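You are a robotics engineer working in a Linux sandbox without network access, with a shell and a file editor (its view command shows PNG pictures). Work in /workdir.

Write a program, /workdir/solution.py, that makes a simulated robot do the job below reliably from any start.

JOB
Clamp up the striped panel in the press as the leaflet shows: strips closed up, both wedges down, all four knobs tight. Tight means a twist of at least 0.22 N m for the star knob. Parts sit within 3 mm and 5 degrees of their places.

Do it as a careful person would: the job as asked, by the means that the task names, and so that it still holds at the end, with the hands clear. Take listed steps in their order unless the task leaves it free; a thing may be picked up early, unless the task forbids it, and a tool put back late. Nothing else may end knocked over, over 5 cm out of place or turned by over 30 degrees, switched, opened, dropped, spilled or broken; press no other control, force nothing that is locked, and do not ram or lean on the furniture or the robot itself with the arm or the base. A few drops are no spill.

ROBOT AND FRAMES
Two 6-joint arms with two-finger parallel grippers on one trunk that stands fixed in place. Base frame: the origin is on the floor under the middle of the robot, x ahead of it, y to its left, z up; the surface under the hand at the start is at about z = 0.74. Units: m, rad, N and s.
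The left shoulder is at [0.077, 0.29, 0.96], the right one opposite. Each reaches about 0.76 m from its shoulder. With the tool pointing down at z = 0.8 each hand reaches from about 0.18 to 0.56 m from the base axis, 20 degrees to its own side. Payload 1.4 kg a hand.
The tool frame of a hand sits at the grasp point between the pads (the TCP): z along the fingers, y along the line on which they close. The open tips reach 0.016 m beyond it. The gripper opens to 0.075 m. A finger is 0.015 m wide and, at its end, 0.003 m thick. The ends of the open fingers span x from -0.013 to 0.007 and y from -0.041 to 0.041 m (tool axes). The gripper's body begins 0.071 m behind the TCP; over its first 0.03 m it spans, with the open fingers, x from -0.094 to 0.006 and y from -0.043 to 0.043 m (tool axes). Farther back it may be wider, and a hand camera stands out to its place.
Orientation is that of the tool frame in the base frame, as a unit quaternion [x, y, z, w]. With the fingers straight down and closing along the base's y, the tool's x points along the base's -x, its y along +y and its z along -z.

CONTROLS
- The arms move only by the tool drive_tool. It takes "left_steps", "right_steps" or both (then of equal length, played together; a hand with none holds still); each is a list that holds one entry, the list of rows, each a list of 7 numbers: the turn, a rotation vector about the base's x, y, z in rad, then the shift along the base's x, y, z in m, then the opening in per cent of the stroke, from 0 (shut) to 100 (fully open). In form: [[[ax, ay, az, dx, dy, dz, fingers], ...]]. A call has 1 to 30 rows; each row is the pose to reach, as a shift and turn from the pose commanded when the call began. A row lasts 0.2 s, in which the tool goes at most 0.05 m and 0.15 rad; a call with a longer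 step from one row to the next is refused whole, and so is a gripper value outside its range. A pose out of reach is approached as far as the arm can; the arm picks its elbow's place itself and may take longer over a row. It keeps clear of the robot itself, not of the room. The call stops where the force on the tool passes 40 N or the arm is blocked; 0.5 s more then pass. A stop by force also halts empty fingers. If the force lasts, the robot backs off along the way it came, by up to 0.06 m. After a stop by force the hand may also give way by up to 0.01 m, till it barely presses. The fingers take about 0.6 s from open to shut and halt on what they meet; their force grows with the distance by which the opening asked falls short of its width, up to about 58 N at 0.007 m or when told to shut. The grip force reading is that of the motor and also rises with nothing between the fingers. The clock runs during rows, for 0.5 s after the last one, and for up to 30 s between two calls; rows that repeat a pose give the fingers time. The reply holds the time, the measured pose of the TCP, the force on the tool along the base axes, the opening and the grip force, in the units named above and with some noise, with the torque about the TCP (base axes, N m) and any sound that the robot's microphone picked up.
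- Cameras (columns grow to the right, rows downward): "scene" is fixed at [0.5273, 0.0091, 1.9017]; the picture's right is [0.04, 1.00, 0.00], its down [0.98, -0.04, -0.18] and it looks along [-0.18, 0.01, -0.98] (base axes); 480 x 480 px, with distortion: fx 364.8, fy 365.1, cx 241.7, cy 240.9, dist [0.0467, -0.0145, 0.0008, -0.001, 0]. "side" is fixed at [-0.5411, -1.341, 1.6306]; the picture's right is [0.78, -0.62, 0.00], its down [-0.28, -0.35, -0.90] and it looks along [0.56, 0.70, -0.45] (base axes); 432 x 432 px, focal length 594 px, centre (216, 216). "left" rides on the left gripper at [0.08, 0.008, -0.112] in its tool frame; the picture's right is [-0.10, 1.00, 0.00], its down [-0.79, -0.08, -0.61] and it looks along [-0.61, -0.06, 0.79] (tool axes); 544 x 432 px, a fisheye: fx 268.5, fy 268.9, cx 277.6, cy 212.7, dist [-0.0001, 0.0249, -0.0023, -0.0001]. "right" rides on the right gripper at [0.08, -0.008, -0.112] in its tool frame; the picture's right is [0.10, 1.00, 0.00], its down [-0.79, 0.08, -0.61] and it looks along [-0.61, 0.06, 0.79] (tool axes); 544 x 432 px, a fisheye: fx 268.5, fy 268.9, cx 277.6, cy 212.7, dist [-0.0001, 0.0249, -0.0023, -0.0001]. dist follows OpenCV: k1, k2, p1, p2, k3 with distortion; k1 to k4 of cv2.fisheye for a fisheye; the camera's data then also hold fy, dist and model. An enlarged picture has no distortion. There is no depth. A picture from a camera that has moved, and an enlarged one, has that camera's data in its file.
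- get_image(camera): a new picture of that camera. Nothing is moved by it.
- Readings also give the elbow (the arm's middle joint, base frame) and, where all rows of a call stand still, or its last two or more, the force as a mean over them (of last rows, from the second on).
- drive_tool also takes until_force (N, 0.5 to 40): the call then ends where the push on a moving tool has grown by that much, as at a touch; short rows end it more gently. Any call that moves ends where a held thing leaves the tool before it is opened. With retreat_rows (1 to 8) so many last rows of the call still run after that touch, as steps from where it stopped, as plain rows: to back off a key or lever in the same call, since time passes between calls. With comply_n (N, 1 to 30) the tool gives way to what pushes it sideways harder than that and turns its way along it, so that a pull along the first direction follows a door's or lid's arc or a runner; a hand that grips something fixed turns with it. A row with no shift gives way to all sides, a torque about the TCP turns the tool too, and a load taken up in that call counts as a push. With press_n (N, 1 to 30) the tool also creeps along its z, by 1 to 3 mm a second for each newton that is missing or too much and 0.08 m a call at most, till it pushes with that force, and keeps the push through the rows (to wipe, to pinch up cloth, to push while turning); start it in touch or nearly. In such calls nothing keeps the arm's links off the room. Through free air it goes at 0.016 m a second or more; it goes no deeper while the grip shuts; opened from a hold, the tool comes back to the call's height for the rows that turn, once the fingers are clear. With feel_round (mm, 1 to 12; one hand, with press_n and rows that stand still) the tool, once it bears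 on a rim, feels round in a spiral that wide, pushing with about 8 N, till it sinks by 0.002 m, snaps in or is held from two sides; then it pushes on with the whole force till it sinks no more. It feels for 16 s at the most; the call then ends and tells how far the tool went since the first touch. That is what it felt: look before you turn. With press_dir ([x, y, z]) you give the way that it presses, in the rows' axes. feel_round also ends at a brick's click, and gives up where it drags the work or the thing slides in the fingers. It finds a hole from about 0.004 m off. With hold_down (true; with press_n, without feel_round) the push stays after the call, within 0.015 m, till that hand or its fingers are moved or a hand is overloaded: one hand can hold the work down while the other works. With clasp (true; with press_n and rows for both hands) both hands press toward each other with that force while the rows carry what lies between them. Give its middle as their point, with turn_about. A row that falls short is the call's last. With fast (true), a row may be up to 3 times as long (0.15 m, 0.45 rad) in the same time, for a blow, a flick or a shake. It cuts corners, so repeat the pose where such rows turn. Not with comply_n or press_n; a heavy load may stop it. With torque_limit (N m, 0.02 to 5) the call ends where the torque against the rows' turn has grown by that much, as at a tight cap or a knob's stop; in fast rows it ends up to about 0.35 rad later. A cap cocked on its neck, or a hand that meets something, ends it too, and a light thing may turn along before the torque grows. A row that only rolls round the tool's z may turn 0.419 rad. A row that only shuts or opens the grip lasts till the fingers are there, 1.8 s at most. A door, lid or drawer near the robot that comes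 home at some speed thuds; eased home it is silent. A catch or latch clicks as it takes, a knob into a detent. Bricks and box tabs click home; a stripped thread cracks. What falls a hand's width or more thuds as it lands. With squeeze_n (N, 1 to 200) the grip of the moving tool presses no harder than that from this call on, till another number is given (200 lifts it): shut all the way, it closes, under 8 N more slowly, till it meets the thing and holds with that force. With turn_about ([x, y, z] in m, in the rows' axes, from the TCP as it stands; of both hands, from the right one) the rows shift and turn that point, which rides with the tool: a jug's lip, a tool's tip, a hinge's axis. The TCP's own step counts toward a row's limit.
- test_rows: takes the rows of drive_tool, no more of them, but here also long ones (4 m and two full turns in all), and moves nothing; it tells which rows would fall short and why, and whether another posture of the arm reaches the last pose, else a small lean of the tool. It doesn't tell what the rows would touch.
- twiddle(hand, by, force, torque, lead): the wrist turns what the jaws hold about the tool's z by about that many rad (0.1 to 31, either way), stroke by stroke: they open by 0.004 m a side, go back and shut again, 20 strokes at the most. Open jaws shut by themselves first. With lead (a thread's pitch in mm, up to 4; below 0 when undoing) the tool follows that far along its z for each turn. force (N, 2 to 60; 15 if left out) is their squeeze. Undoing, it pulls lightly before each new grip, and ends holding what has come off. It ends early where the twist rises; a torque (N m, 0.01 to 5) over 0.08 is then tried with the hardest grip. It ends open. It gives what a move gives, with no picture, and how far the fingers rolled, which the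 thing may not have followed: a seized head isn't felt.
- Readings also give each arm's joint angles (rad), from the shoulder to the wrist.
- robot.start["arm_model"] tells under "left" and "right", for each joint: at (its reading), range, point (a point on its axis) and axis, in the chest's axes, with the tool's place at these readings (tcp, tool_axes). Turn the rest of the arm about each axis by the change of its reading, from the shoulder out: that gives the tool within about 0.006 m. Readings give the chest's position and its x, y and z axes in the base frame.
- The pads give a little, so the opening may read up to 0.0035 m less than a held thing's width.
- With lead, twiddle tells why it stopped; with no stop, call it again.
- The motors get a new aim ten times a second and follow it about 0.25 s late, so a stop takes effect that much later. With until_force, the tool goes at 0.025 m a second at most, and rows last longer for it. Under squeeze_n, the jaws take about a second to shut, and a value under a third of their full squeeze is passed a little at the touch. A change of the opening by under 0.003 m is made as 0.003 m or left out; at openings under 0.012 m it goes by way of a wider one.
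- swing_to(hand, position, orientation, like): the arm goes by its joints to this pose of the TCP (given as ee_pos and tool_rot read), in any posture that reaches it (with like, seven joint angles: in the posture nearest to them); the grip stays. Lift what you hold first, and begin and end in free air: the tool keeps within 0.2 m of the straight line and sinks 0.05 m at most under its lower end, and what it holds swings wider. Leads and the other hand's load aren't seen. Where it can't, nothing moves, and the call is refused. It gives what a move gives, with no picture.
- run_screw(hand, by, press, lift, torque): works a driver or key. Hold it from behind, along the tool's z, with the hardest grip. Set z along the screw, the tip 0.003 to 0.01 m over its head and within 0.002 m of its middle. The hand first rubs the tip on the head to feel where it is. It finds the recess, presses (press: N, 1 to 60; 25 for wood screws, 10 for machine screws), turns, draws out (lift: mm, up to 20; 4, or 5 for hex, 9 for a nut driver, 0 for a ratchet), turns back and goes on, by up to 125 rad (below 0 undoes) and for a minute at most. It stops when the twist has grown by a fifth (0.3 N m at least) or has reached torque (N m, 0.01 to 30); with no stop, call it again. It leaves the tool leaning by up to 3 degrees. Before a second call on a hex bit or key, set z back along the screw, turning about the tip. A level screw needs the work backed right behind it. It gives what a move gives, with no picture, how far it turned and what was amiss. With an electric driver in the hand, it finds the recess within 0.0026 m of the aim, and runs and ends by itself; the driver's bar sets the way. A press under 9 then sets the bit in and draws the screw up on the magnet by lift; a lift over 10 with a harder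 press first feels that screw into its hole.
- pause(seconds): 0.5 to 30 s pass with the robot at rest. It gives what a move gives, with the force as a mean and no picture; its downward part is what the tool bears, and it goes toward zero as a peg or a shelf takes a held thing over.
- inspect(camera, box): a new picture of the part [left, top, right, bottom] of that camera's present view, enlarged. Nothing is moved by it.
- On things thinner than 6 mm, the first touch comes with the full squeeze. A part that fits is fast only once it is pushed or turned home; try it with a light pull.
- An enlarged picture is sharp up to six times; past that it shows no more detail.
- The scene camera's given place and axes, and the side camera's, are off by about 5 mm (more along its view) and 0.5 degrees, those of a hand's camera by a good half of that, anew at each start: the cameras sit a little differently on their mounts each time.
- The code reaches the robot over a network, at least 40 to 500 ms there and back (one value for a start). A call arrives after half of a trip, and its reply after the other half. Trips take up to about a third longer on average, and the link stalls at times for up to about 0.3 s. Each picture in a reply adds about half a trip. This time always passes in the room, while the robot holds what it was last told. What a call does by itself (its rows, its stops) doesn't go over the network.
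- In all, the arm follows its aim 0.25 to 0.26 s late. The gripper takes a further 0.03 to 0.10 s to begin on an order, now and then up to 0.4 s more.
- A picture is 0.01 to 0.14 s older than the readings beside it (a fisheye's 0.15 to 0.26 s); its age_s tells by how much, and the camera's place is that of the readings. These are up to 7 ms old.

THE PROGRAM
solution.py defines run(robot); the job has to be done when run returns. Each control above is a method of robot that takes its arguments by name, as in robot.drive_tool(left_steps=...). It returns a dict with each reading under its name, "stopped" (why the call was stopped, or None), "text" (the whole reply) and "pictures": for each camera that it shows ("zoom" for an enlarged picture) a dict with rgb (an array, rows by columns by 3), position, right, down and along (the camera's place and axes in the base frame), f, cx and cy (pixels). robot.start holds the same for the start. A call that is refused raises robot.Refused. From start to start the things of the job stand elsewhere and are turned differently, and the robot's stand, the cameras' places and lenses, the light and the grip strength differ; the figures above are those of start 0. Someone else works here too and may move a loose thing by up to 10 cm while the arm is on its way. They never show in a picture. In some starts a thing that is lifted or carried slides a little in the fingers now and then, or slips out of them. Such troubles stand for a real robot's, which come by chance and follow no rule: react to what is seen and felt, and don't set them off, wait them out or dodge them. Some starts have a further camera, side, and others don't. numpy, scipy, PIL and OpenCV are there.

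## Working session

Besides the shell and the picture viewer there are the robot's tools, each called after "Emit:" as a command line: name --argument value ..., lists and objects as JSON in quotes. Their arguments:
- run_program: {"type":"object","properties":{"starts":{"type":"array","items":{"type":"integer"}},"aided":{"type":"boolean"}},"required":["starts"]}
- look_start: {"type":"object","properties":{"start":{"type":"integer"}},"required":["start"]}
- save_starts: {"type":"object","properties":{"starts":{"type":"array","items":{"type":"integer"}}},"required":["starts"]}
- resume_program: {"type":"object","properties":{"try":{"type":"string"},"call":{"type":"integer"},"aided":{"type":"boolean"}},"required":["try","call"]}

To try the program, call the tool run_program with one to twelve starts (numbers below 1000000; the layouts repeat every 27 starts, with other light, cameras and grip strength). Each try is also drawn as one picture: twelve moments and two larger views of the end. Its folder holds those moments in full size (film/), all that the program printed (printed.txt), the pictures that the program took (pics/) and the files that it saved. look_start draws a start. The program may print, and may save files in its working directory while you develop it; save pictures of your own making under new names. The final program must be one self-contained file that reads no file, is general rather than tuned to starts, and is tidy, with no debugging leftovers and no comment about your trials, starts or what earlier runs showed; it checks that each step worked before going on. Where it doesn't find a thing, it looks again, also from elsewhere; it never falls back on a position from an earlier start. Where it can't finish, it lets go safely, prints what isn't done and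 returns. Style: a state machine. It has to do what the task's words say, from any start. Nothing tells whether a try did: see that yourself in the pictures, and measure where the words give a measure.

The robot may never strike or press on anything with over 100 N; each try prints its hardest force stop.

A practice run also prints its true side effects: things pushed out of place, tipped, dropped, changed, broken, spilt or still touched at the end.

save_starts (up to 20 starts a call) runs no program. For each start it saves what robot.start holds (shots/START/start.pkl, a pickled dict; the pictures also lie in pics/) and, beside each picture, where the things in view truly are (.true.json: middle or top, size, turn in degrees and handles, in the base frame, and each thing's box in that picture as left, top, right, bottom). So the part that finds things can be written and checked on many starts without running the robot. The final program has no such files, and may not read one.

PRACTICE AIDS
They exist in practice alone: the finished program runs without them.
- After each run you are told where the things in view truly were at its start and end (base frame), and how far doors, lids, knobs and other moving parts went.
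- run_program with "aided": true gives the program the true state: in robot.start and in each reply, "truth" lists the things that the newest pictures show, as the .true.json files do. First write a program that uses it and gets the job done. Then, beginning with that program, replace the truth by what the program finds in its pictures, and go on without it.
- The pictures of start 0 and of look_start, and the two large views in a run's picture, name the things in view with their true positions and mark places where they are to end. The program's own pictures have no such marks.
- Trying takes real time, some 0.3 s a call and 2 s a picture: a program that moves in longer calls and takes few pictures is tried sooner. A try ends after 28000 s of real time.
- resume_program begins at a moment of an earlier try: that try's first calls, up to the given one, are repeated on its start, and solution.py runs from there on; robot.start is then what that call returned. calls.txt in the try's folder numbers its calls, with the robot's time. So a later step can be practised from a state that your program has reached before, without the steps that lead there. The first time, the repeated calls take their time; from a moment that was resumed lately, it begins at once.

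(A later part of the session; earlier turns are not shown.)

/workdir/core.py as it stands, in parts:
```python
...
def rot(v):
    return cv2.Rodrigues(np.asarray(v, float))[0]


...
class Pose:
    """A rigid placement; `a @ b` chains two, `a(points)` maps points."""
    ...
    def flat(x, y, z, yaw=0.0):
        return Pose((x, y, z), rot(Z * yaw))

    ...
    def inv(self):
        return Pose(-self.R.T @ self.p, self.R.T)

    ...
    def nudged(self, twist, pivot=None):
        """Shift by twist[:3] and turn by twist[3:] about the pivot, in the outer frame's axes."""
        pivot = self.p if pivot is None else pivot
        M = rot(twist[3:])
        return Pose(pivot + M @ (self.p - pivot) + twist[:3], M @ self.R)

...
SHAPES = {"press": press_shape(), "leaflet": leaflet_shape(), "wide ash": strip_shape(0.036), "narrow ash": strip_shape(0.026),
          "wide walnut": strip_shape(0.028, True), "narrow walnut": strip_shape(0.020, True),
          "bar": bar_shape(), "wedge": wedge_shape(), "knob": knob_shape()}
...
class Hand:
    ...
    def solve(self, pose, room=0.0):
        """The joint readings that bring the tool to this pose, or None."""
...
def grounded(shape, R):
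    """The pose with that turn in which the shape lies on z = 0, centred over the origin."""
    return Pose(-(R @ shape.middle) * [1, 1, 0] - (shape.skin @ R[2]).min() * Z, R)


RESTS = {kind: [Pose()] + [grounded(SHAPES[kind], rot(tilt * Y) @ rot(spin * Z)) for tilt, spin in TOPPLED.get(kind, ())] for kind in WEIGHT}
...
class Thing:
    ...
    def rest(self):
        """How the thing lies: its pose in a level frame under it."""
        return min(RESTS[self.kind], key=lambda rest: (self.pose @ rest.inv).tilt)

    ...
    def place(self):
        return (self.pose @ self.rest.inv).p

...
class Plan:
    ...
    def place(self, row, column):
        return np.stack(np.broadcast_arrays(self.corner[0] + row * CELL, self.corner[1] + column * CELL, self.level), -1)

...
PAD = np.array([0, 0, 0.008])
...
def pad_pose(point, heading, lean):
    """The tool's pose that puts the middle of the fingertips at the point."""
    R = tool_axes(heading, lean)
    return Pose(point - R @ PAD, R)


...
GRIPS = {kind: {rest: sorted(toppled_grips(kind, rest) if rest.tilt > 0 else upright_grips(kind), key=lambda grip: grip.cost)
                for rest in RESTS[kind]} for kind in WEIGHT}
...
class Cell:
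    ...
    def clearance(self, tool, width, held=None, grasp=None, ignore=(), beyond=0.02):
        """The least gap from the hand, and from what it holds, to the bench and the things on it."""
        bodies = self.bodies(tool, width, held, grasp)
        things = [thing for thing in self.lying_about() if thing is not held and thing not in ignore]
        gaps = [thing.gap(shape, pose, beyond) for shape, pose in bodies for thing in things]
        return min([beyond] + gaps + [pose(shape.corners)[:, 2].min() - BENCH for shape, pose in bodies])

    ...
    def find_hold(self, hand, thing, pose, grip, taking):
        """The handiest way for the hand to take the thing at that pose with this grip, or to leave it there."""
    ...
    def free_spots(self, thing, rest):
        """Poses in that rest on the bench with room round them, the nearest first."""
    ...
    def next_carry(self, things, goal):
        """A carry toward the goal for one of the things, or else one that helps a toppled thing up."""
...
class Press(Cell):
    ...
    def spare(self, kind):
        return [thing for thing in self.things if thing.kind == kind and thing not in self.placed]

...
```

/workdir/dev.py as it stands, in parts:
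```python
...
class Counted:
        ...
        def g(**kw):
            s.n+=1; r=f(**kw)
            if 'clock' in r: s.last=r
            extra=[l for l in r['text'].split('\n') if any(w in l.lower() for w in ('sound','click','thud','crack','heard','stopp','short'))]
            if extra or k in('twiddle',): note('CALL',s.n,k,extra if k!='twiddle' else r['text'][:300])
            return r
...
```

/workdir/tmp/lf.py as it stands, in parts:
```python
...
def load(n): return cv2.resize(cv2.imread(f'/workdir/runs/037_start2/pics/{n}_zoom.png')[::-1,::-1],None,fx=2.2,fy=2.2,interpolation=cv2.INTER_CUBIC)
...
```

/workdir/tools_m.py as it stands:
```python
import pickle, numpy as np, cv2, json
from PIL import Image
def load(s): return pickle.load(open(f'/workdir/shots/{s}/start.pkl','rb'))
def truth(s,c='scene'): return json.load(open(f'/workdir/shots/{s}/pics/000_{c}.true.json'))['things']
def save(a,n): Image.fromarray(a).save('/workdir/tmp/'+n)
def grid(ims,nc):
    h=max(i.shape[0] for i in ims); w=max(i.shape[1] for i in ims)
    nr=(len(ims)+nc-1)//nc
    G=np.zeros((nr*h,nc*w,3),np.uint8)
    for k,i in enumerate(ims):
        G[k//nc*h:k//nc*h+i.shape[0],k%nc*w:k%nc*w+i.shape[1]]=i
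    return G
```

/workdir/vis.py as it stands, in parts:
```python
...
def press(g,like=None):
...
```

```bash
cd /workdir; cat > tmp/p2.py <<'E'
import sys,pickle,time; sys.path.insert(0,'/workdir')
from dev import *
job,n,_=pickle.load(open(sys.argv[1],'rb'))
for t in job.things: t.shape=SHAPES.get(t.kind,t.shape)
kind=sys.argv[2]; t=min(job.spare(kind),key=lambda t:np.linalg.norm(t.place[:2]-eval(sys.argv[3])))
for k in range(1,len(RESTS[kind])):
  for yaw in (0,.8,1.6,3.1):
    t.pose=Pose.flat(*t.place,yaw)@RESTS[kind][k]; t0=time.time()
    better=grounded(t.shape,rot(-min(t.rest.tilt,np.pi/2)*Y)@t.rest.R); goals=list(job.free_spots(t,better)); G=GRIPS[kind][t.rest]
    if yaw==0:
      ends=[e for h in job.hands for g in G if not g.rough and (e:=next(filter(None,(job.find_hold(h,t,goal,g,False) for goal in goals)),None))]
      print('goals',len(goals),'spots',sorted({tuple(np.round(g.p[:2],1).tolist()) for g in goals}) if k==1 else '','ends',sorted({(e.hand.name[0],e.grip.lean) for e in ends}),round(time.time()-t0))
    t0=time.time(); c=job.next_carry([t],None)
    print(k,yaw,c and (c[1].hand.name,c[1].grip.lean,c[2].pose.p,round(c[2].pose.tilt,1)),round(time.time()-t0))
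E
timeout 500 python tmp/p2.py runs/049_start202/ck_319.pkl knob "(.62,-.4)"; grep -A25 "^TRUTH seen.* 137" runs/049_start210/notes.txt | grep -v "^move\|guess" | cut -c1-200 | head -8; grep -A40 "^TRUTH seen.* 203" runs/049_start202/notes.txt | grep -v "guess" | cut -c1-160 | head -24
```

```text
goals 98 spots [(0.3, 0.2), (0.6, -0.4), (0.6, -0.3), (0.6, 0.3), (0.6, 0.4)] ends [('l', -0.6), ('l', -0.45), ('l', -0.3), ('l', -0.15), ('l', 0.0), ('l', 0.45), ('l', 0.6), ('l', 0.72), ('l', 0.84), ('l', 0.93), ('l', 0.99), ('l', 1.05), ('l', 1.11), ('l', 1.15), ('r', -0.6), ('r', -0.45), ('r', -0.3), ('r', -0.15), ('r', 0.0), ('r', 0.45), ('r', 0.6), ('r', 0.72), ('r', 0.84), ('r', 0.93), ('r', 0.99), ('r', 1.05), ('r', 1.11), ('r', 1.15)] 1
1 0 ('right', 0.45, array([0.27, 0.19, 0.75]), 1.0) 2
1 0.8 ('right', 0.72, array([0.27, 0.19, 0.75]), 1.0) 2
1 1.6 None 1
1 3.1 ('right', 0.72, array([ 0.57, -0.35,  0.74]), 0.0) 1
goals 98 spots  ends [('l', -0.6), ('l', 0.99), ('l', 1.05), ('l', 1.11), ('l', 1.15), ('r', -0.6), ('r', 0.99), ('r', 1.05), ('r', 1.11), ('r', 1.15)] 1
2 0 ('right', 0.45, array([0.27, 0.19, 0.76]), 1.6) 1
2 0.8 ('right', 0.6, array([0.27, 0.19, 0.76]), 1.6) 1
2 1.6 None 1
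2 3.1 ('right', 0.45, array([ 0.63, -0.36,  0.76]), 1.6) 2
goals 98 spots  ends [('l', -0.6), ('l', 0.99), ('l', 1.05), ('l', 1.11), ('l', 1.15), ('r', -0.6), ('r', 0.99), ('r', 1.05), ('r', 1.11), ('r', 1.15)] 1
3 0 ('right', 0.45, array([0.27, 0.2 , 0.76]), 3.1) 1
3 0.8 ('right', 0.6, array([0.27, 0.2 , 0.76]), 3.1) 1
3 1.6 None 1
3 3.1 ('right', 0.45, array([ 0.62, -0.35,  0.76]), 3.1) 2
TRUTH seen [ 0.62 -0.29  0.74] 0 1.2524 137
FETCH wedge right lean 0.3  cost 0.965 0 [ 0.62 -0.29  0.74] 0.0 direct
  still moving [-2.72 -0.02 -3.13] 0.6313
  any rest wedge 0.3214 0.181
look right agree 0.874 cam [-1.01  0.2  -0.46 -0.14  0.87 -0.01] [('press', 29, 0.69, 0.0), ('bar', 52, 0.87, 0.73), ('wide walnut', 19, 0.42, 0.35), ('narrow ash', 16, 1.0, 1.0), ('knob', 89, 0.85, 0
  pic 15
TROUBLE no way to bring a wedge to its place
TRUTH seen [ 0.62 -0.3   0.74] 0 1.4283 203
FETCH knob right lean 0.45  cost 0.4073 0 [ 0.62 -0.3   0.74] 0.0 direct
move right 23 dq [ -3.84   3.34 -10.66   5.5   -6.85  -8.09] dp [ 1.27 -1.38  1.16] F [ 1.7 -0.6  0.9] [ 0.05  0.07 -0.02] w 0.05
  any rest knob 0.2778 0.1477
look right agree 0.6264 cam [ 0.34  0.08  0.03  0.29 -0.02 -0.48] [('press', 42, 0.93, 0.0), ('bar', 32, 0.81, 0.73), ('knob', 102, 0.85, 0.84), ('knob', 104, 0
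  pic 21
FETCH knob right lean 0.6  cost 0.5611 6.6557 [ 0.63 -0.31  0.75] 1.0 (array([ 0.57, -0.35,  0.74]), 0.0)
move right 15 dq [ -2.01   1.85 -10.51  13.96  -3.08  -2.21] dp [-0.69 -0.74  1.28] F [ 0.4 -0.8  0.5] [0.03 0.09 0.06] w 0.05
  retry knob 0.5426 0.2411
look right agree 0.7879 cam [-0.07  0.2  -0.24  0.06 -0.79  0.03] [('bar', 115, 0.99, 0.95), ('bar', 64, 0.92, 0.86), ('knob', 105, 0.83, 0.84), ('knob', 130, 0
  pic 22
pick knob seen off [  1.5   -0.61   0.    -0.     0.   115.66] 0.48
move right 5 dq [-2.94 -8.15 14.24 -9.92  0.37 -1.49] dp [-0.61 -1.8   0.74] F [0.3 0.  1.6] [-0.01  0.03 -0.04] w 0.05
move right 3 dq [-1.8  -5.32  2.76 -3.73 -3.8   0.01] dp [ 1.05 -0.31  2.16] F [-2.7 -1.7 -0.5] [-0.07  0.07  0.01] w 0.05
gripped knob 0.0332 0.035 off [-1.76  4.27  0.25]
move right 3 dq [0.33 2.48 4.01 0.01 0.03 0.1 ] dp [-1.6   0.06 -2.61] F [ 4.   0.2 -2.2] [-0.02 -0.09  0.  ] w 0.0332
  retry knob 0.4537 0.18
look right agree 0.7939 cam [ 0.01  0.05  0.14  1.73  0.43 -0.  ] [('bar', 93, 0.98, 0.95), ('bar', 53, 0.91, 0.86), ('knob', 119, 0.81, 0.72), ('knob', 73, 0.9
  pic 23
  grasp change [   3.66   -1.01   -1.42  140.5   149.72 -270.62]
TROUBLE the right arm cannot reach
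move right 7 dq [ 0.27  6.55 -8.36 -3.18 -0.27  0.27] dp [ 2.05  0.36 -0.71] F [ 2.1 -0.8 -1.7] [-0.04 -0.07 -0.01] w 0.0332
move right 12 dq [ 0.75  9.89  0.18  0.43  1.14 -1.02] dp [-2.01 -0.02 -4.91] F [ 1.2 -0.3  2.1] [-0.01  0.08  0.05] w 0.0332
look right agree 0.6854 cam [ 0.16 -0.08  0.41  0.32 -1.36 -0.25] [('bar', 137, 0.92, 0.87), ('wide walnut', 56, 0.54, 0.3), ('bar', 69, 0.93, 0.87), ('knob', 9
```

```bash
cd /workdir; awk '/^STATE SET_WEDGE 310/{p=1} /^STATE SET_WEDGE 5/{if(p)exit} p' runs/049_start203/notes.txt | grep "FETCH\|pick\|pic \|gripped\|retry\|any rest\|TROU\|grasp\|miss" | cut -c1-120 | awk '{printf "%s | ", $0} NR%3==0{print ""}' | head -22; ls runs/049_start203/ck_3[4-9]*; cat > tmp/w3.py <<'E'
import sys,pickle,time; sys.path.insert(0,'/workdir')
from dev import *
job,n,_=pickle.load(open(sys.argv[1],'rb')); w=job.spare('wedge')[0]; R=np.random.default_rng(0); res=[]; print(job.press.pose.inv(w.pose.p),np.degrees(w.pose.yaw))
for h in job.hands:
  for i in range(40000):
    hd,lean,roll,by,ht=R.uniform(-1.3,1.3),R.uniform(.9,1.5),R.uniform(-.6,.6)*(i%2),R.uniform(0,.01),R.uniform(.04,.05)
    tool=pad_pose(w.pose.p+[-by*np.cos(hd),-by*np.sin(hd),ht],hd,lean); tool=tool.nudged(np.r_[0,0,0,roll*tool.R[:,2]],tool(PAD))
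    q=h.solve(tool,.02)
    if q is None: continue
    g=job.clearance(tool,0.046,ignore=[w],beyond=.01)
    if g>0: res.append((round(g*1e3,1),h.name,*np.round([np.degrees(hd),lean,roll,by*1e3,ht*1e3,q[2]],2).tolist()))
print(len(res))
for r in sorted([r for r in res if r[4]==0],key=lambda r:-min(r[0],3)-10*r[-1])[:6]+sorted(res,key=lambda r:-min(r[0],3)-10*r[-1])[:6]: print(r)
E
python tmp/w3.py runs/049_start203/ck_35[0-9].pkl
```

```text
  pic 65 | FETCH wedge right lean 1.15 rough cost 14.1357 0 [0.72 0.01 0.74] 0.0 (array([ 0.52, -0.1 ,  0.74]), 0.0) |   retry wedge 0.2766 0.3474 | 
  pic 66 | pick wedge seen off [  8.88   7.9    0.     0.     0.   -44.24] 0.67 | FETCH wedge right lean 1.15 rough cost 38.8367 0 [0.73 0.02 0.74] 0.0 (array([ 0.52, -0.1 ,  0.74]), 0.0) | 
  pic 67 | pick wedge seen off [-1.22  0.55  0.    0.    0.   -0.49] 0.47 | TROUBLE a wedge has been moved | 
  any rest wedge 0.5965 0.3894 |   pic 68 | FETCH wedge right lean 1.15 rough cost 12.0648 0 [0.73 0.01 0.74] 0.0 (array([ 0.47, -0.1 ,  0.74]), 0.0) | 
  retry wedge 0.4609 0.1288 |   pic 69 | pick wedge seen off [  2.5   10.39   0.     0.     0.   -49.4 ] 0.54 | 
TROUBLE no way to bring a wedge to its place |   pic 70 | FETCH wedge right lean 1.15 rough cost 14.2726 0 [0.72 0.01 0.74] 0.0 (array([ 0.52, -0.1 ,  0.74]), 0.0) | 
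  retry wedge 0.3664 0.4289 |   pic 71 | pick wedge seen off [12.08  4.88  0.    0.    0.   75.99] 0.68 | 
TROUBLE no way to bring a wedge to its place |   pic 72 | FETCH wedge right lean 1.15 rough cost 13.8715 0 [0.72 0.01 0.74] 0.0 (array([ 0.52, -0.1 ,  0.74]), 0.0) | 
  retry wedge 0.3427 0.5147 |   pic 73 | pick wedge seen off [12.01  9.42  0.    0.    0.   53.34] 0.58 | 
TROUBLE no way to bring a wedge to its place |   pic 74 | FETCH wedge right lean 1.15 rough cost 13.6321 0 [0.72 0.01 0.74] 0.0 (array([ 0.52, -0.1 ,  0.74]), 0.0) | 
  retry wedge 0.3231 0.306 |   pic 75 | pick wedge seen off [  7.74   6.83   0.     0.     0.   -11.54] 0.64 | 
FETCH wedge right lean 1.15 rough cost 16.2903 0 [0.73 0.02 0.74] 0.0 (array([ 0.52, -0.1 ,  0.74]), 0.0) |   pic 76 | pick wedge seen off [ 0.28  0.06  0.    0.    0.   22.04] 0.74 | 
gripped wedge 0.026 0.027 off [ 2.6  -0.89 -0.26] |   pic 77 |   grasp change [ -2.08   0.46  -1.92 -51.79   9.24 -21.5 ] | 
  retry wedge 0.51 0.0197 |   pic 78 |   grasp change [  5.76   0.65 -10.05  55.82 -11.94  50.11] | 
FETCH wedge right lean 0.99  cost 0 4.2346 [ 0.51 -0.1   0.74] 0.0 direct |   pic 79 | pick wedge seen off [ 1.79  3.38  0.   -0.    0.   -0.05] 0.86 | 
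gripped wedge 0.029 0.03 off [ 1.91 -0.04  1.14] |   pic 80 |   grasp change [ -1.55   0.29   0.52  -7.25 -13.68   5.53] | 
  pic 81 |   grasp change [ 0.08  0.08 -0.02 -0.4   1.04  0.89] |   pic 82 | 
  grasp change [ 0.02 -0.   -0.03  0.35  0.56  0.17] |   wedge miss [-0.26 -1.43 -0.  ] [ 3.93  4.63 -3.88 -1.64] |   pic 83 | 
  grasp change [-0.    0.01  0.01  0.14 -0.08  0.29] |   wedge miss [1.43 2.3  0.  ] [-1.83 -9.6   7.26  1.6 ] |   pic 84 | 
  grasp change [-0.01 -0.02  0.01  0.55  0.02  0.06] |   wedge miss [-1.75 -1.62 -0.  ] [ 5.5  -0.76 -2.99 -1.77] |   pic 85 | 
  grasp change [ 0.01  0.01 -0.01  0.32  0.26  0.21] |   wedge miss [0.69 0.9  0.  ] [-0.11 -3.69 -0.09 -0.83] |   pic 86 | 
  grasp change [-0.02 -0.03  0.03  0.95 -0.25 -0.16] |   pic 87 |   grasp change [ 0.03  0.   -0.03  0.25  0.54  0.13] | 
runs/049_start203/ck_345.pkl
runs/049_start203/ck_358.pkl
runs/049_start203/ck_362.pkl
runs/049_start203/ck_374.pkl
runs/049_start203/ck_387.pkl
runs/049_start203/ck_391.pkl
[ 0.17 -0.07  0.  ] -50.88865930423098
1
(0.0, 'right', 40.92, 1.2, -0.0, 9.53, 49.66, 0.62)
(0.0, 'right', 40.92, 1.2, -0.0, 9.53, 49.66, 0.62)
```

```bash
cd /workdir; wc src/*.py; cat build.sh freeze.sh; cat src/a_base.py src/b_kin.py
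```

```text
   338   1895  14519 src/a_base.py
    68    424   2785 src/b_kin.py
   193   1137  10089 src/c_fit.py
   252   1585  13274 src/d_hand.py
     8     42    334 src/e_dev.py
   276   1872  15519 src/e_survey.py
   516   3659  30245 src/f_cell.py
   367   2406  20354 src/h_job.py
   162    680   6802 src/k_run.py
  2180  13700 113921 total
#!/bin/bash
cd /workdir; cat src/[a-z]_*.py > core.py
#!/bin/bash
cd /workdir; ./build.sh; cp core.py frozen/core.py; cp tmp/main_dev.py solution.py
from contextlib import suppress
from enum import Enum, auto
from itertools import islice, product

import cv2
import numpy as np
from scipy.spatial import ConvexHull
from scipy.spatial.transform import Rotation

cv2.setNumThreads(1)
np.set_printoptions(precision=2, suppress=True, linewidth=220)  #D
def note(*a): print(*[round(float(x), 4) if isinstance(x, (float, np.floating)) else x for x in a], file=open("notes.txt", "a"))  #D

# ---------------------------------------------------------------- geometry

X, Y, Z = np.eye(3)
BENCH = 0.74


def rot(v):
    return cv2.Rodrigues(np.asarray(v, float))[0]


def rotvec(R):
    return Rotation.from_matrix(R).as_rotvec()


def wrap(a, period=2 * np.pi):
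    return (a + period / 2) % period - period / 2


def skew(v):
    return np.array([[0, -v[2], v[1]], [v[2], 0, -v[0]], [-v[1], v[0], 0]])


def unit(v):
    return v / np.linalg.norm(v, axis=-1, keepdims=True)


class Pose:
    """A rigid placement; `a @ b` chains two, `a(points)` maps points."""

    def __init__(self, p=(0, 0, 0), R=np.eye(3)):
        self.p, self.R = np.array(p, float), np.array(R, float)

    @staticmethod
    def flat(x, y, z, yaw=0.0):
        return Pose((x, y, z), rot(Z * yaw))

    def __matmul__(self, other):
        return Pose(self.p + self.R @ other.p, self.R @ other.R)

    def __call__(self, points):
        return np.asarray(points, float) @ self.R.T + self.p

    @property
    def inv(self):
        return Pose(-self.R.T @ self.p, self.R.T)

    @property
    def yaw(self):
        return np.arctan2(self.R[1, 0], self.R[0, 0])

    @property
    def tilt(self):
        return np.arccos(np.clip(self.R[2, 2], -1, 1))

    def shifted(self, d):
        return Pose(self.p + d, self.R)

    def nudged(self, twist, pivot=None):
        """Shift by twist[:3] and turn by twist[3:] about the pivot, in the outer frame's axes."""
        pivot = self.p if pivot is None else pivot
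        M = rot(twist[3:])
        return Pose(pivot + M @ (self.p - pivot) + twist[:3], M @ self.R)

    @staticmethod
    def of(twist):
        return Pose(twist[:3], rot(twist[3:]))

    def twist_to(self, other):
        return np.r_[other.p - self.p, rotvec(other.R @ self.R.T)]


def tool_axes(heading, lean=0.0):
    """Jaws level and across the heading; the fingers lean from straight down toward the heading."""
    return rot(Z * heading) @ rot(-Y * lean) @ np.diag([-1.0, 1.0, -1.0])


# ---------------------------------------------------------------- shapes

BOX_EDGES = [(0, 1), (2, 3), (4, 5), (6, 7), (0, 2), (1, 3), (4, 6), (5, 7), (0, 4), (1, 5), (2, 6), (3, 7)]


def box(x0, x1, y0, y1, z0, z1):
    return np.array([[x, y, z] for x in (x0, x1) for y in (y0, y1) for z in (z0, z1)], float)


def ring(x, y, z, r, n=16):
    a = np.arange(n) * 2 * np.pi / n
    return np.c_[x + r * np.cos(a), y + r * np.sin(a), np.full(n, z)]


def post(x, y, r, z0, z1):
    return np.r_[ring(x, y, z0, r, 10), ring(x, y, z1, r, 10)]


def faces(corners):
    """The planes (normal, offset) round the convex solid with these corners."""
    return np.unique(np.round(ConvexHull(corners).equations, 7), axis=0)


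def depth_in(points, solid):
    """Positive inside the solid, negative outside."""
    return -(points @ solid[:, :3].T + solid[:, 3]).max(-1)


def line_samples(a, b, step):
    a, d = np.asarray(a, float), np.subtract(b, a)
    n = max(2, int(np.linalg.norm(d) / step))
    return a + np.outer((np.arange(n) + 0.5) / n, d), np.tile(unit(d), (n, 1))


def loop_samples(points):
    return points, unit(np.roll(points, -1, 0) - np.roll(points, 1, 0))


class Shape:
    """Convex solids, and points with tangents on the edges that a camera can see; rims show only in outline."""

    def __init__(self, boxes=(), curves=(), studs=(), solids=(), rims=(), step=0.004):
        self.studs, self.rims = studs, rims
        self.solids = [faces(corners) for corners in boxes]
        parts = [self._real(*line_samples(c[a], c[b], step)) for c in boxes for a, b in BOX_EDGES] + list(curves)
        self.P, self.T = (np.concatenate(x) for x in zip(*parts))
        others = [post(x, y, r * 0.97, z0, z1) for x, y, r, z0, z1 in studs] + list(solids)
        self.solids += [faces(corners) for corners in others]
        self.pieces = list(boxes) + others
        self.corners = np.concatenate(self.pieces)
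        self.skin = np.concatenate([self.corners, self.P] + [P for P, _ in rims])
        self.low, self.high = self.corners.min(0), self.corners.max(0)
        self.middle = (self.low + self.high) / 2
        self.radius = np.linalg.norm(self.corners - self.middle, axis=1).max()

    def _real(self, P, T):
        """Drop edge points that lie inside the union of the boxes or on a flat part of its skin."""
        u = unit(np.cross(T, [0.36, 0.48, 0.8]))
        a = (np.arange(16) * np.pi / 8 + 0.1)[:, None, None]
        around = P + 3e-4 * (np.cos(a) * u + np.sin(a) * np.cross(T, u))
        filled = np.any([depth_in(around, s) > 0 for s in self.solids], 0).sum(0)
        keep = (np.abs(filled - 8) > 1) & (filled < 15)
        return P[keep], T[keep]

    def edges(self, eye):
        """The fixed edges and the outlines of the round studs as seen from the eye."""
        parts = [(self.P, self.T)]
        for P, T in self.rims:
            outline = ~self.hides(P, 2 * P - eye)
            parts.append((P[outline], T[outline]))
        for x, y, r, z0, z1 in self.studs:
            toward = np.arctan2(eye[1] - y, eye[0] - x)
            half = np.arccos(r / max(np.hypot(eye[0] - x, eye[1] - y), 1.01 * r))
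            for a in (toward - half, toward + half):
                u, v = x + r * np.cos(a), y + r * np.sin(a)
                parts.append(line_samples((u, v, z0), (u, v, z1), 0.0025))
        return tuple(np.concatenate(x) for x in zip(*parts))

    def gap(self, points, beyond):
        """About how near the points come to this shape; anything over `beyond` is not told apart."""
        points = points[np.all((points > self.low - beyond) & (points < self.high + beyond), 1)]
        return min(beyond, *(-depth_in(points, s).max() for s in self.solids)) if len(points) else beyond

    def hides(self, points, eye):
        """Which of the points this shape covers from the eye (all in its own frame)."""
        D = eye - points
        along = np.clip(((self.middle - points) * D).sum(1) / (D * D).sum(1), 0, 1)
        near = np.flatnonzero(np.linalg.norm(points + along[:, None] * D - self.middle, axis=1) < self.radius)
        covered = np.zeros(len(points), bool)
        for solid in self.solids if len(near) else ():
            if np.any(depth_in(eye, solid) > 0):
                continue
            height = points[near] @ solid[:, :3].T + solid[:, 3] + 1e-4
            slope = D[near] @ solid[:, :3].T
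            slope[np.abs(slope) < 1e-12] = 1e-12
            t = -height / slope
            covered[near] |= np.where(slope < 0, t, 0).max(1).clip(0) < np.where(slope > 0, t, 1).min(1).clip(None, 1)
        return covered


def gap_between(shape, other, pose, beyond):
    """About how near another shape, at that pose in this one's frame, comes to it."""
    middle = pose(other.middle)
    if np.linalg.norm(middle - np.clip(middle, shape.low, shape.high)) > other.radius + beyond:
        return beyond
    return min(shape.gap(pose(other.skin), beyond), other.gap(pose.inv(shape.skin), beyond))


# The press's frame: origin on the bench amid the studs, x toward the fence.
RUNNER_TOP, PANEL_TOP, BAR_TOP, STUD_TOP = 0.032, 0.050, 0.070, 0.084
FENCE_X, RAIL_END_X, RAIL_Y = 0.1085, -0.084, 0.1212
STUD_X, STUD_Y, SLOT_Y = 0.1213, 0.0551, 0.1002
STRIP_HALF, STRIP_HEIGHT, TONGUE = 0.120, 0.018, 0.004


def press_shape():
    boxes = [box(-0.1362, 0.1360, -0.1422, 0.1422, 0, 0.012), box(FENCE_X, 0.1345, -0.1362, 0.1362, 0.012, 0.047)]
    curves, studs = [], []
    for s in (-1, 1):
        block = box(-0.1343, -0.1030, s * 0.0821, s * 0.1182, 0.012, 0.0472)
        block[[5, 7], 0] = -0.1085
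        boxes += [block,
                  box(RAIL_END_X, FENCE_X, s * RAIL_Y, s * 0.1362, 0.012, 0.041),
                  box(-0.1103, FENCE_X, s * STUD_Y - 0.013, s * STUD_Y + 0.013, 0.012, RUNNER_TOP),
                  box(-0.1343, -0.1103, s * STUD_Y - 0.013, s * STUD_Y + 0.013, 0.012, 0.047)]
        for e in (-1, 1):
            studs.append((e * STUD_X, s * STUD_Y, 0.004, 0.047, STUD_TOP - 0.001))
            curves += [loop_samples(ring(e * STUD_X, s * STUD_Y, STUD_TOP, 0.003, 8)),
                       loop_samples(ring(e * 0.0902, s * 0.0221, 0.01201, 0.0038, 8))]
    return Shape(boxes, curves, studs)


def strip_shape(width, tongues=False):
    """Along x, standing on z = 0; the width is that of the top face."""
    boxes = [box(-STRIP_HALF, STRIP_HALF, -width / 2, width / 2, 0, STRIP_HEIGHT)]
    if tongues:
        boxes.append(box(-STRIP_HALF, STRIP_HALF, -width / 2 - TONGUE, width / 2 + TONGUE, 0.006, 0.012))
    return Shape(boxes)


def bar_shape():
    holes = [loop_samples(ring(e * STUD_X, 0, 0.02001, 0.005, 14)) for e in (-1, 1)]
    return Shape([box(-0.136, 0.136, -0.013, 0.013, 0, 0.020)], holes)


def wedge_shape():
    """The upright face looks along +x, the sloping one along -x."""
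    body = box(-0.0135, 0.0135, -0.015, 0.015, 0, 0.045)
    body[[0, 2], 0] = -0.0065
    return Shape([body], step=0.002)


def knob_shape():
    """A lobe points along x."""
    a = np.arange(42) * np.pi / 21
    r = 0.0175 + 0.0013 * np.cos(6 * a)
    stars = [np.c_[r * np.cos(a), r * np.sin(a), np.full(len(a), z)] for z in (0.0105, 0.0203)]
    return Shape(curves=[loop_samples(ring(0, 0, 0.02201, r, n)) for r, n in ((0.00624, 24), (0.0043, 20))],
                 rims=[loop_samples(c) for c in stars + [ring(0, 0, 0.02201, 0.0161, 30), ring(0, 0, 0, 0.010, 32)]],
                 studs=[(0, 0, 0.010, 0, 0.0105)], solids=[post(0, 0, 0.0165, 0.0105, 0.0219)])


def leaflet_shape():
    """The sheet's foot lies along y; it leans back toward +x on its stand."""
    sheet = np.array([[0, -0.209, 0.004], [0, 0.209, 0.004], [0.15, 0.209, 0.268], [0.15, -0.209, 0.268]])
    return Shape(curves=[line_samples(a, b, 0.006) for a, b in zip(sheet, np.roll(sheet, 1, 0))],
                 solids=[np.r_[sheet, box(0, 0.193, -0.209, 0.209, 0, 0.001)]])


SHAPES = {"press": press_shape(), "leaflet": leaflet_shape(), "wide ash": strip_shape(0.036), "narrow ash": strip_shape(0.026),
          "wide walnut": strip_shape(0.028, True), "narrow walnut": strip_shape(0.020, True),
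          "bar": bar_shape(), "wedge": wedge_shape(), "knob": knob_shape()}


# ---------------------------------------------------------------- pictures

class View:
    """One picture with its lens; points are given in the camera's own frame."""

    def __init__(self, picture):
        u, _, v = np.linalg.svd(np.array([picture["right"], picture["down"], picture["along"]], float).T)
        self.given = Pose(picture["position"], u @ v)
        self.rgb = np.asarray(picture["rgb"])
        self.focal = np.array([picture["f"], picture.get("fy", picture["f"])], float)
        self.centre = np.array([picture["cx"], picture["cy"]], float)
        self.dist = np.array(picture.get("dist", np.zeros(5)), float)
        self.fisheye = picture.get("model") == "fisheye"
        self.size = np.array(self.rgb.shape[1::-1])
        self._smooth = self._maps = None

    def pixels(self, C):
        k, xy = self.dist, C[..., :2]
        if self.fisheye:
            r = np.linalg.norm(xy, axis=-1)
            t = np.arctan2(r, C[..., 2])
            s = t * t
            n = xy * (t * (1 + s * (k[0] + s * (k[1] + s * (k[2] + s * k[3])))) / np.maximum(r, 1e-9))[..., None]
        else:
            n = xy / np.maximum(C[..., 2:], 1e-4)
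            s = np.minimum((n * n).sum(-1, keepdims=True), 2)
            n = n * (1 + s * (k[0] + s * (k[1] + s * k[4])) + 2 * (n @ k[[3, 2]])[..., None]) + s * k[[3, 2]]
        return n * self.focal + self.centre

    def shows(self, C, margin=4):
        uv = self.pixels(C)
        inside = (C[..., 2] > 0.03) & np.all((uv > margin) & (uv < self.size - 1 - margin), -1)
        return inside & (np.linalg.norm(uv - self.centre, axis=-1) < 1.1 * self.focal[0]) if self.fisheye else inside

    def gradient(self, C):
        """Pixels per metre of a point's motion: N x 2 x 3."""
        uv = self.pixels(C)
        return np.stack([(self.pixels(C + 1e-5 * e) - uv) / 1e-5 for e in (X, Y, Z)], -1)

    @property
    def smooth(self):
        if self._smooth is None:
            self._smooth = cv2.GaussianBlur(np.sqrt(self.rgb.astype(np.float32) + 8) * 16, (0, 0), 0.7)
        return self._smooth

    @property
    def edge_maps(self):
        """For each of eight normal directions, the distance to the nearest edge that has it."""
        if self._maps is None:
            image = cv2.GaussianBlur(self.smooth, (0, 0), 0.8)
            gx, gy = cv2.Sobel(image, -1, 1, 0), cv2.Sobel(image, -1, 0, 1)
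            size = np.hypot(gx, gy)
            best = size.argmax(2)[..., None]
            gx, gy = (np.take_along_axis(g, best, 2)[..., 0] for g in (gx, gy))
            low = max(12.0, 3.0 * np.percentile(size.max(2), 30))
            edge = cv2.Canny(gx.astype(np.int16), gy.astype(np.int16), low, 1.8 * low, L2gradient=True) > 0
            direction = np.arctan2(gy, gx) * 8 / np.pi
            self._maps = np.stack([cv2.distanceTransform(
                np.uint8(~(edge & (np.abs(wrap(direction - k, 8)) < 1.1))), cv2.DIST_L2, 3) for k in range(8)])
        return self._maps

    def edge_peaks(self, uv, normal, reach, keep=3):
        """Offsets and strengths of the clearest colour steps along each normal."""
        s = np.arange(-reach - 1.5, reach + 1.51, 0.5)
        along = np.c_[-normal[:, 1], normal[:, 0]]
        profile = 0
        for side in (-1.5, 0, 1.5):
            g = ((uv + side * along)[:, None] + s[:, None] * normal[:, None]).astype(np.float32)
            profile = profile + cv2.remap(self.smooth, g[..., 0], g[..., 1], cv2.INTER_CUBIC, borderMode=cv2.BORDER_REPLICATE)
        step = np.linalg.norm(profile[:, 2:] - profile[:, :-2], axis=2) / 5.2
        a, b, c = step[:, :-2], step[:, 1:-1], step[:, 2:]
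        strength = np.where((b > a) & (b >= c) & (b > 2.5), b, 0)
        offset = s[2:-2] + np.clip(0.25 * (a - c) / np.minimum(a - 2 * b + c, -1e-6), -0.5, 0.5)
        order = np.argsort(-strength, 1)[:, :keep]
        return np.take_along_axis(offset, order, 1), np.take_along_axis(strength, order, 1)


# ---------------------------------------------------------------- kinematics

SIDE = {"left": 1, "right": -1}
SHOULDER_X, SHOULDER_Y, SHOULDER_Z, SHOULDER_OUT = 0.06, 0.30, 0.96, 0.02
UPPER_ARM, FOREARM, WRIST, HAND = 0.264, np.array([0.245, 0, 0.06]), 0.074, np.array([0.1664, 0, -0.044])
FLANGE_TO_TOOL = np.array([[0, 0, 1.0], [0, 1, 0], [-1, 0, 0]])
JOINT_LOW = np.array([-2.4, -1.4, 0.42, -1.48, 0.10, -2.0])
JOINT_HIGH = np.array([2.4, 2.0, 2.9, 1.48, 3.04, 2.0])


def shoulder(side):
    return np.array([SHOULDER_X, side * SHOULDER_Y, SHOULDER_Z])


def bearing(side, point):
    """The heading from the shoulder to the point."""
    return np.arctan2(*(point - shoulder(side))[1::-1])


def chain(side, q):
    """The tool's pose, and a point on and the axis of each of the six joints."""
    R1 = rot(-side * q[0] * Z)
    R2 = R1 @ rot(q[1] * Y)
    R3 = R2 @ rot((q[2] - np.pi / 2) * Y)
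    R4 = R3 @ rot(q[3] * Y)
    R5 = R4 @ rot(side * (q[4] - np.pi / 2) * Z)
    R6 = R5 @ rot(-side * q[5] * X)
    points = np.cumsum([shoulder(side), R1[:, 0] * SHOULDER_OUT, R2[:, 2] * UPPER_ARM, R3 @ FOREARM, R4[:, 0] * WRIST, 0 * X], 0)
    axes = np.array([-side * Z, R1[:, 1], R1[:, 1], R1[:, 1], side * R4[:, 2], -side * R5[:, 0]])
    return Pose(points[5] + R6 @ HAND, R6 @ FLANGE_TO_TOOL), points, axes


def forward(side, q):
    return chain(side, q)[0]


def jacobian(side, q):
    tool, points, axes = chain(side, q)
    return np.r_[np.cross(axes, tool.p - points).T, axes.T]


def inverse(side, tool):
    """The joint angles for a tool pose, elbow up, or None if the arm is too short."""
    flange = tool.R @ FLANGE_TO_TOOL.T
    wrist = tool.p - flange @ HAND - shoulder(side)
    swing = np.arctan2(wrist[1], wrist[0])
    R1 = rot(swing * Z)
    pointing = R1.T @ flange[:, 0]
    pitch, sway = np.arctan2(-pointing[2], pointing[0]), np.arcsin(np.clip(pointing[1], -1, 1))
    out = np.hypot(wrist[0], wrist[1]) - SHOULDER_OUT - WRIST * np.cos(pitch)
    up = wrist[2] + WRIST * np.sin(pitch)
    forearm = np.linalg.norm(FOREARM)
    cosine = (out * out + up * up - UPPER_ARM ** 2 - forearm ** 2) / (2 * UPPER_ARM * forearm)
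    if abs(cosine) > 1:
        return None
    bend = np.arccos(cosine)
    q2 = np.arctan2(out, up) - np.arctan2(forearm * np.sin(bend), UPPER_ARM + forearm * cosine)
    q3 = bend + np.arctan2(FOREARM[2], FOREARM[0])
    roll = (R1 @ rot(pitch * Y) @ rot(sway * Z)).T @ flange
    return np.array([-side * swing, q2, q3, pitch - q2 - q3 + np.pi / 2, np.pi / 2 + side * sway,
                     -side * np.arctan2(roll[2, 1], roll[1, 1])])


def joint_room(q):
    """How far the posture is from the nearest joint limit; negative beyond it."""
    return -1.0 if q is None else min((q - JOINT_LOW).min(), (JOINT_HIGH - q).min())
```

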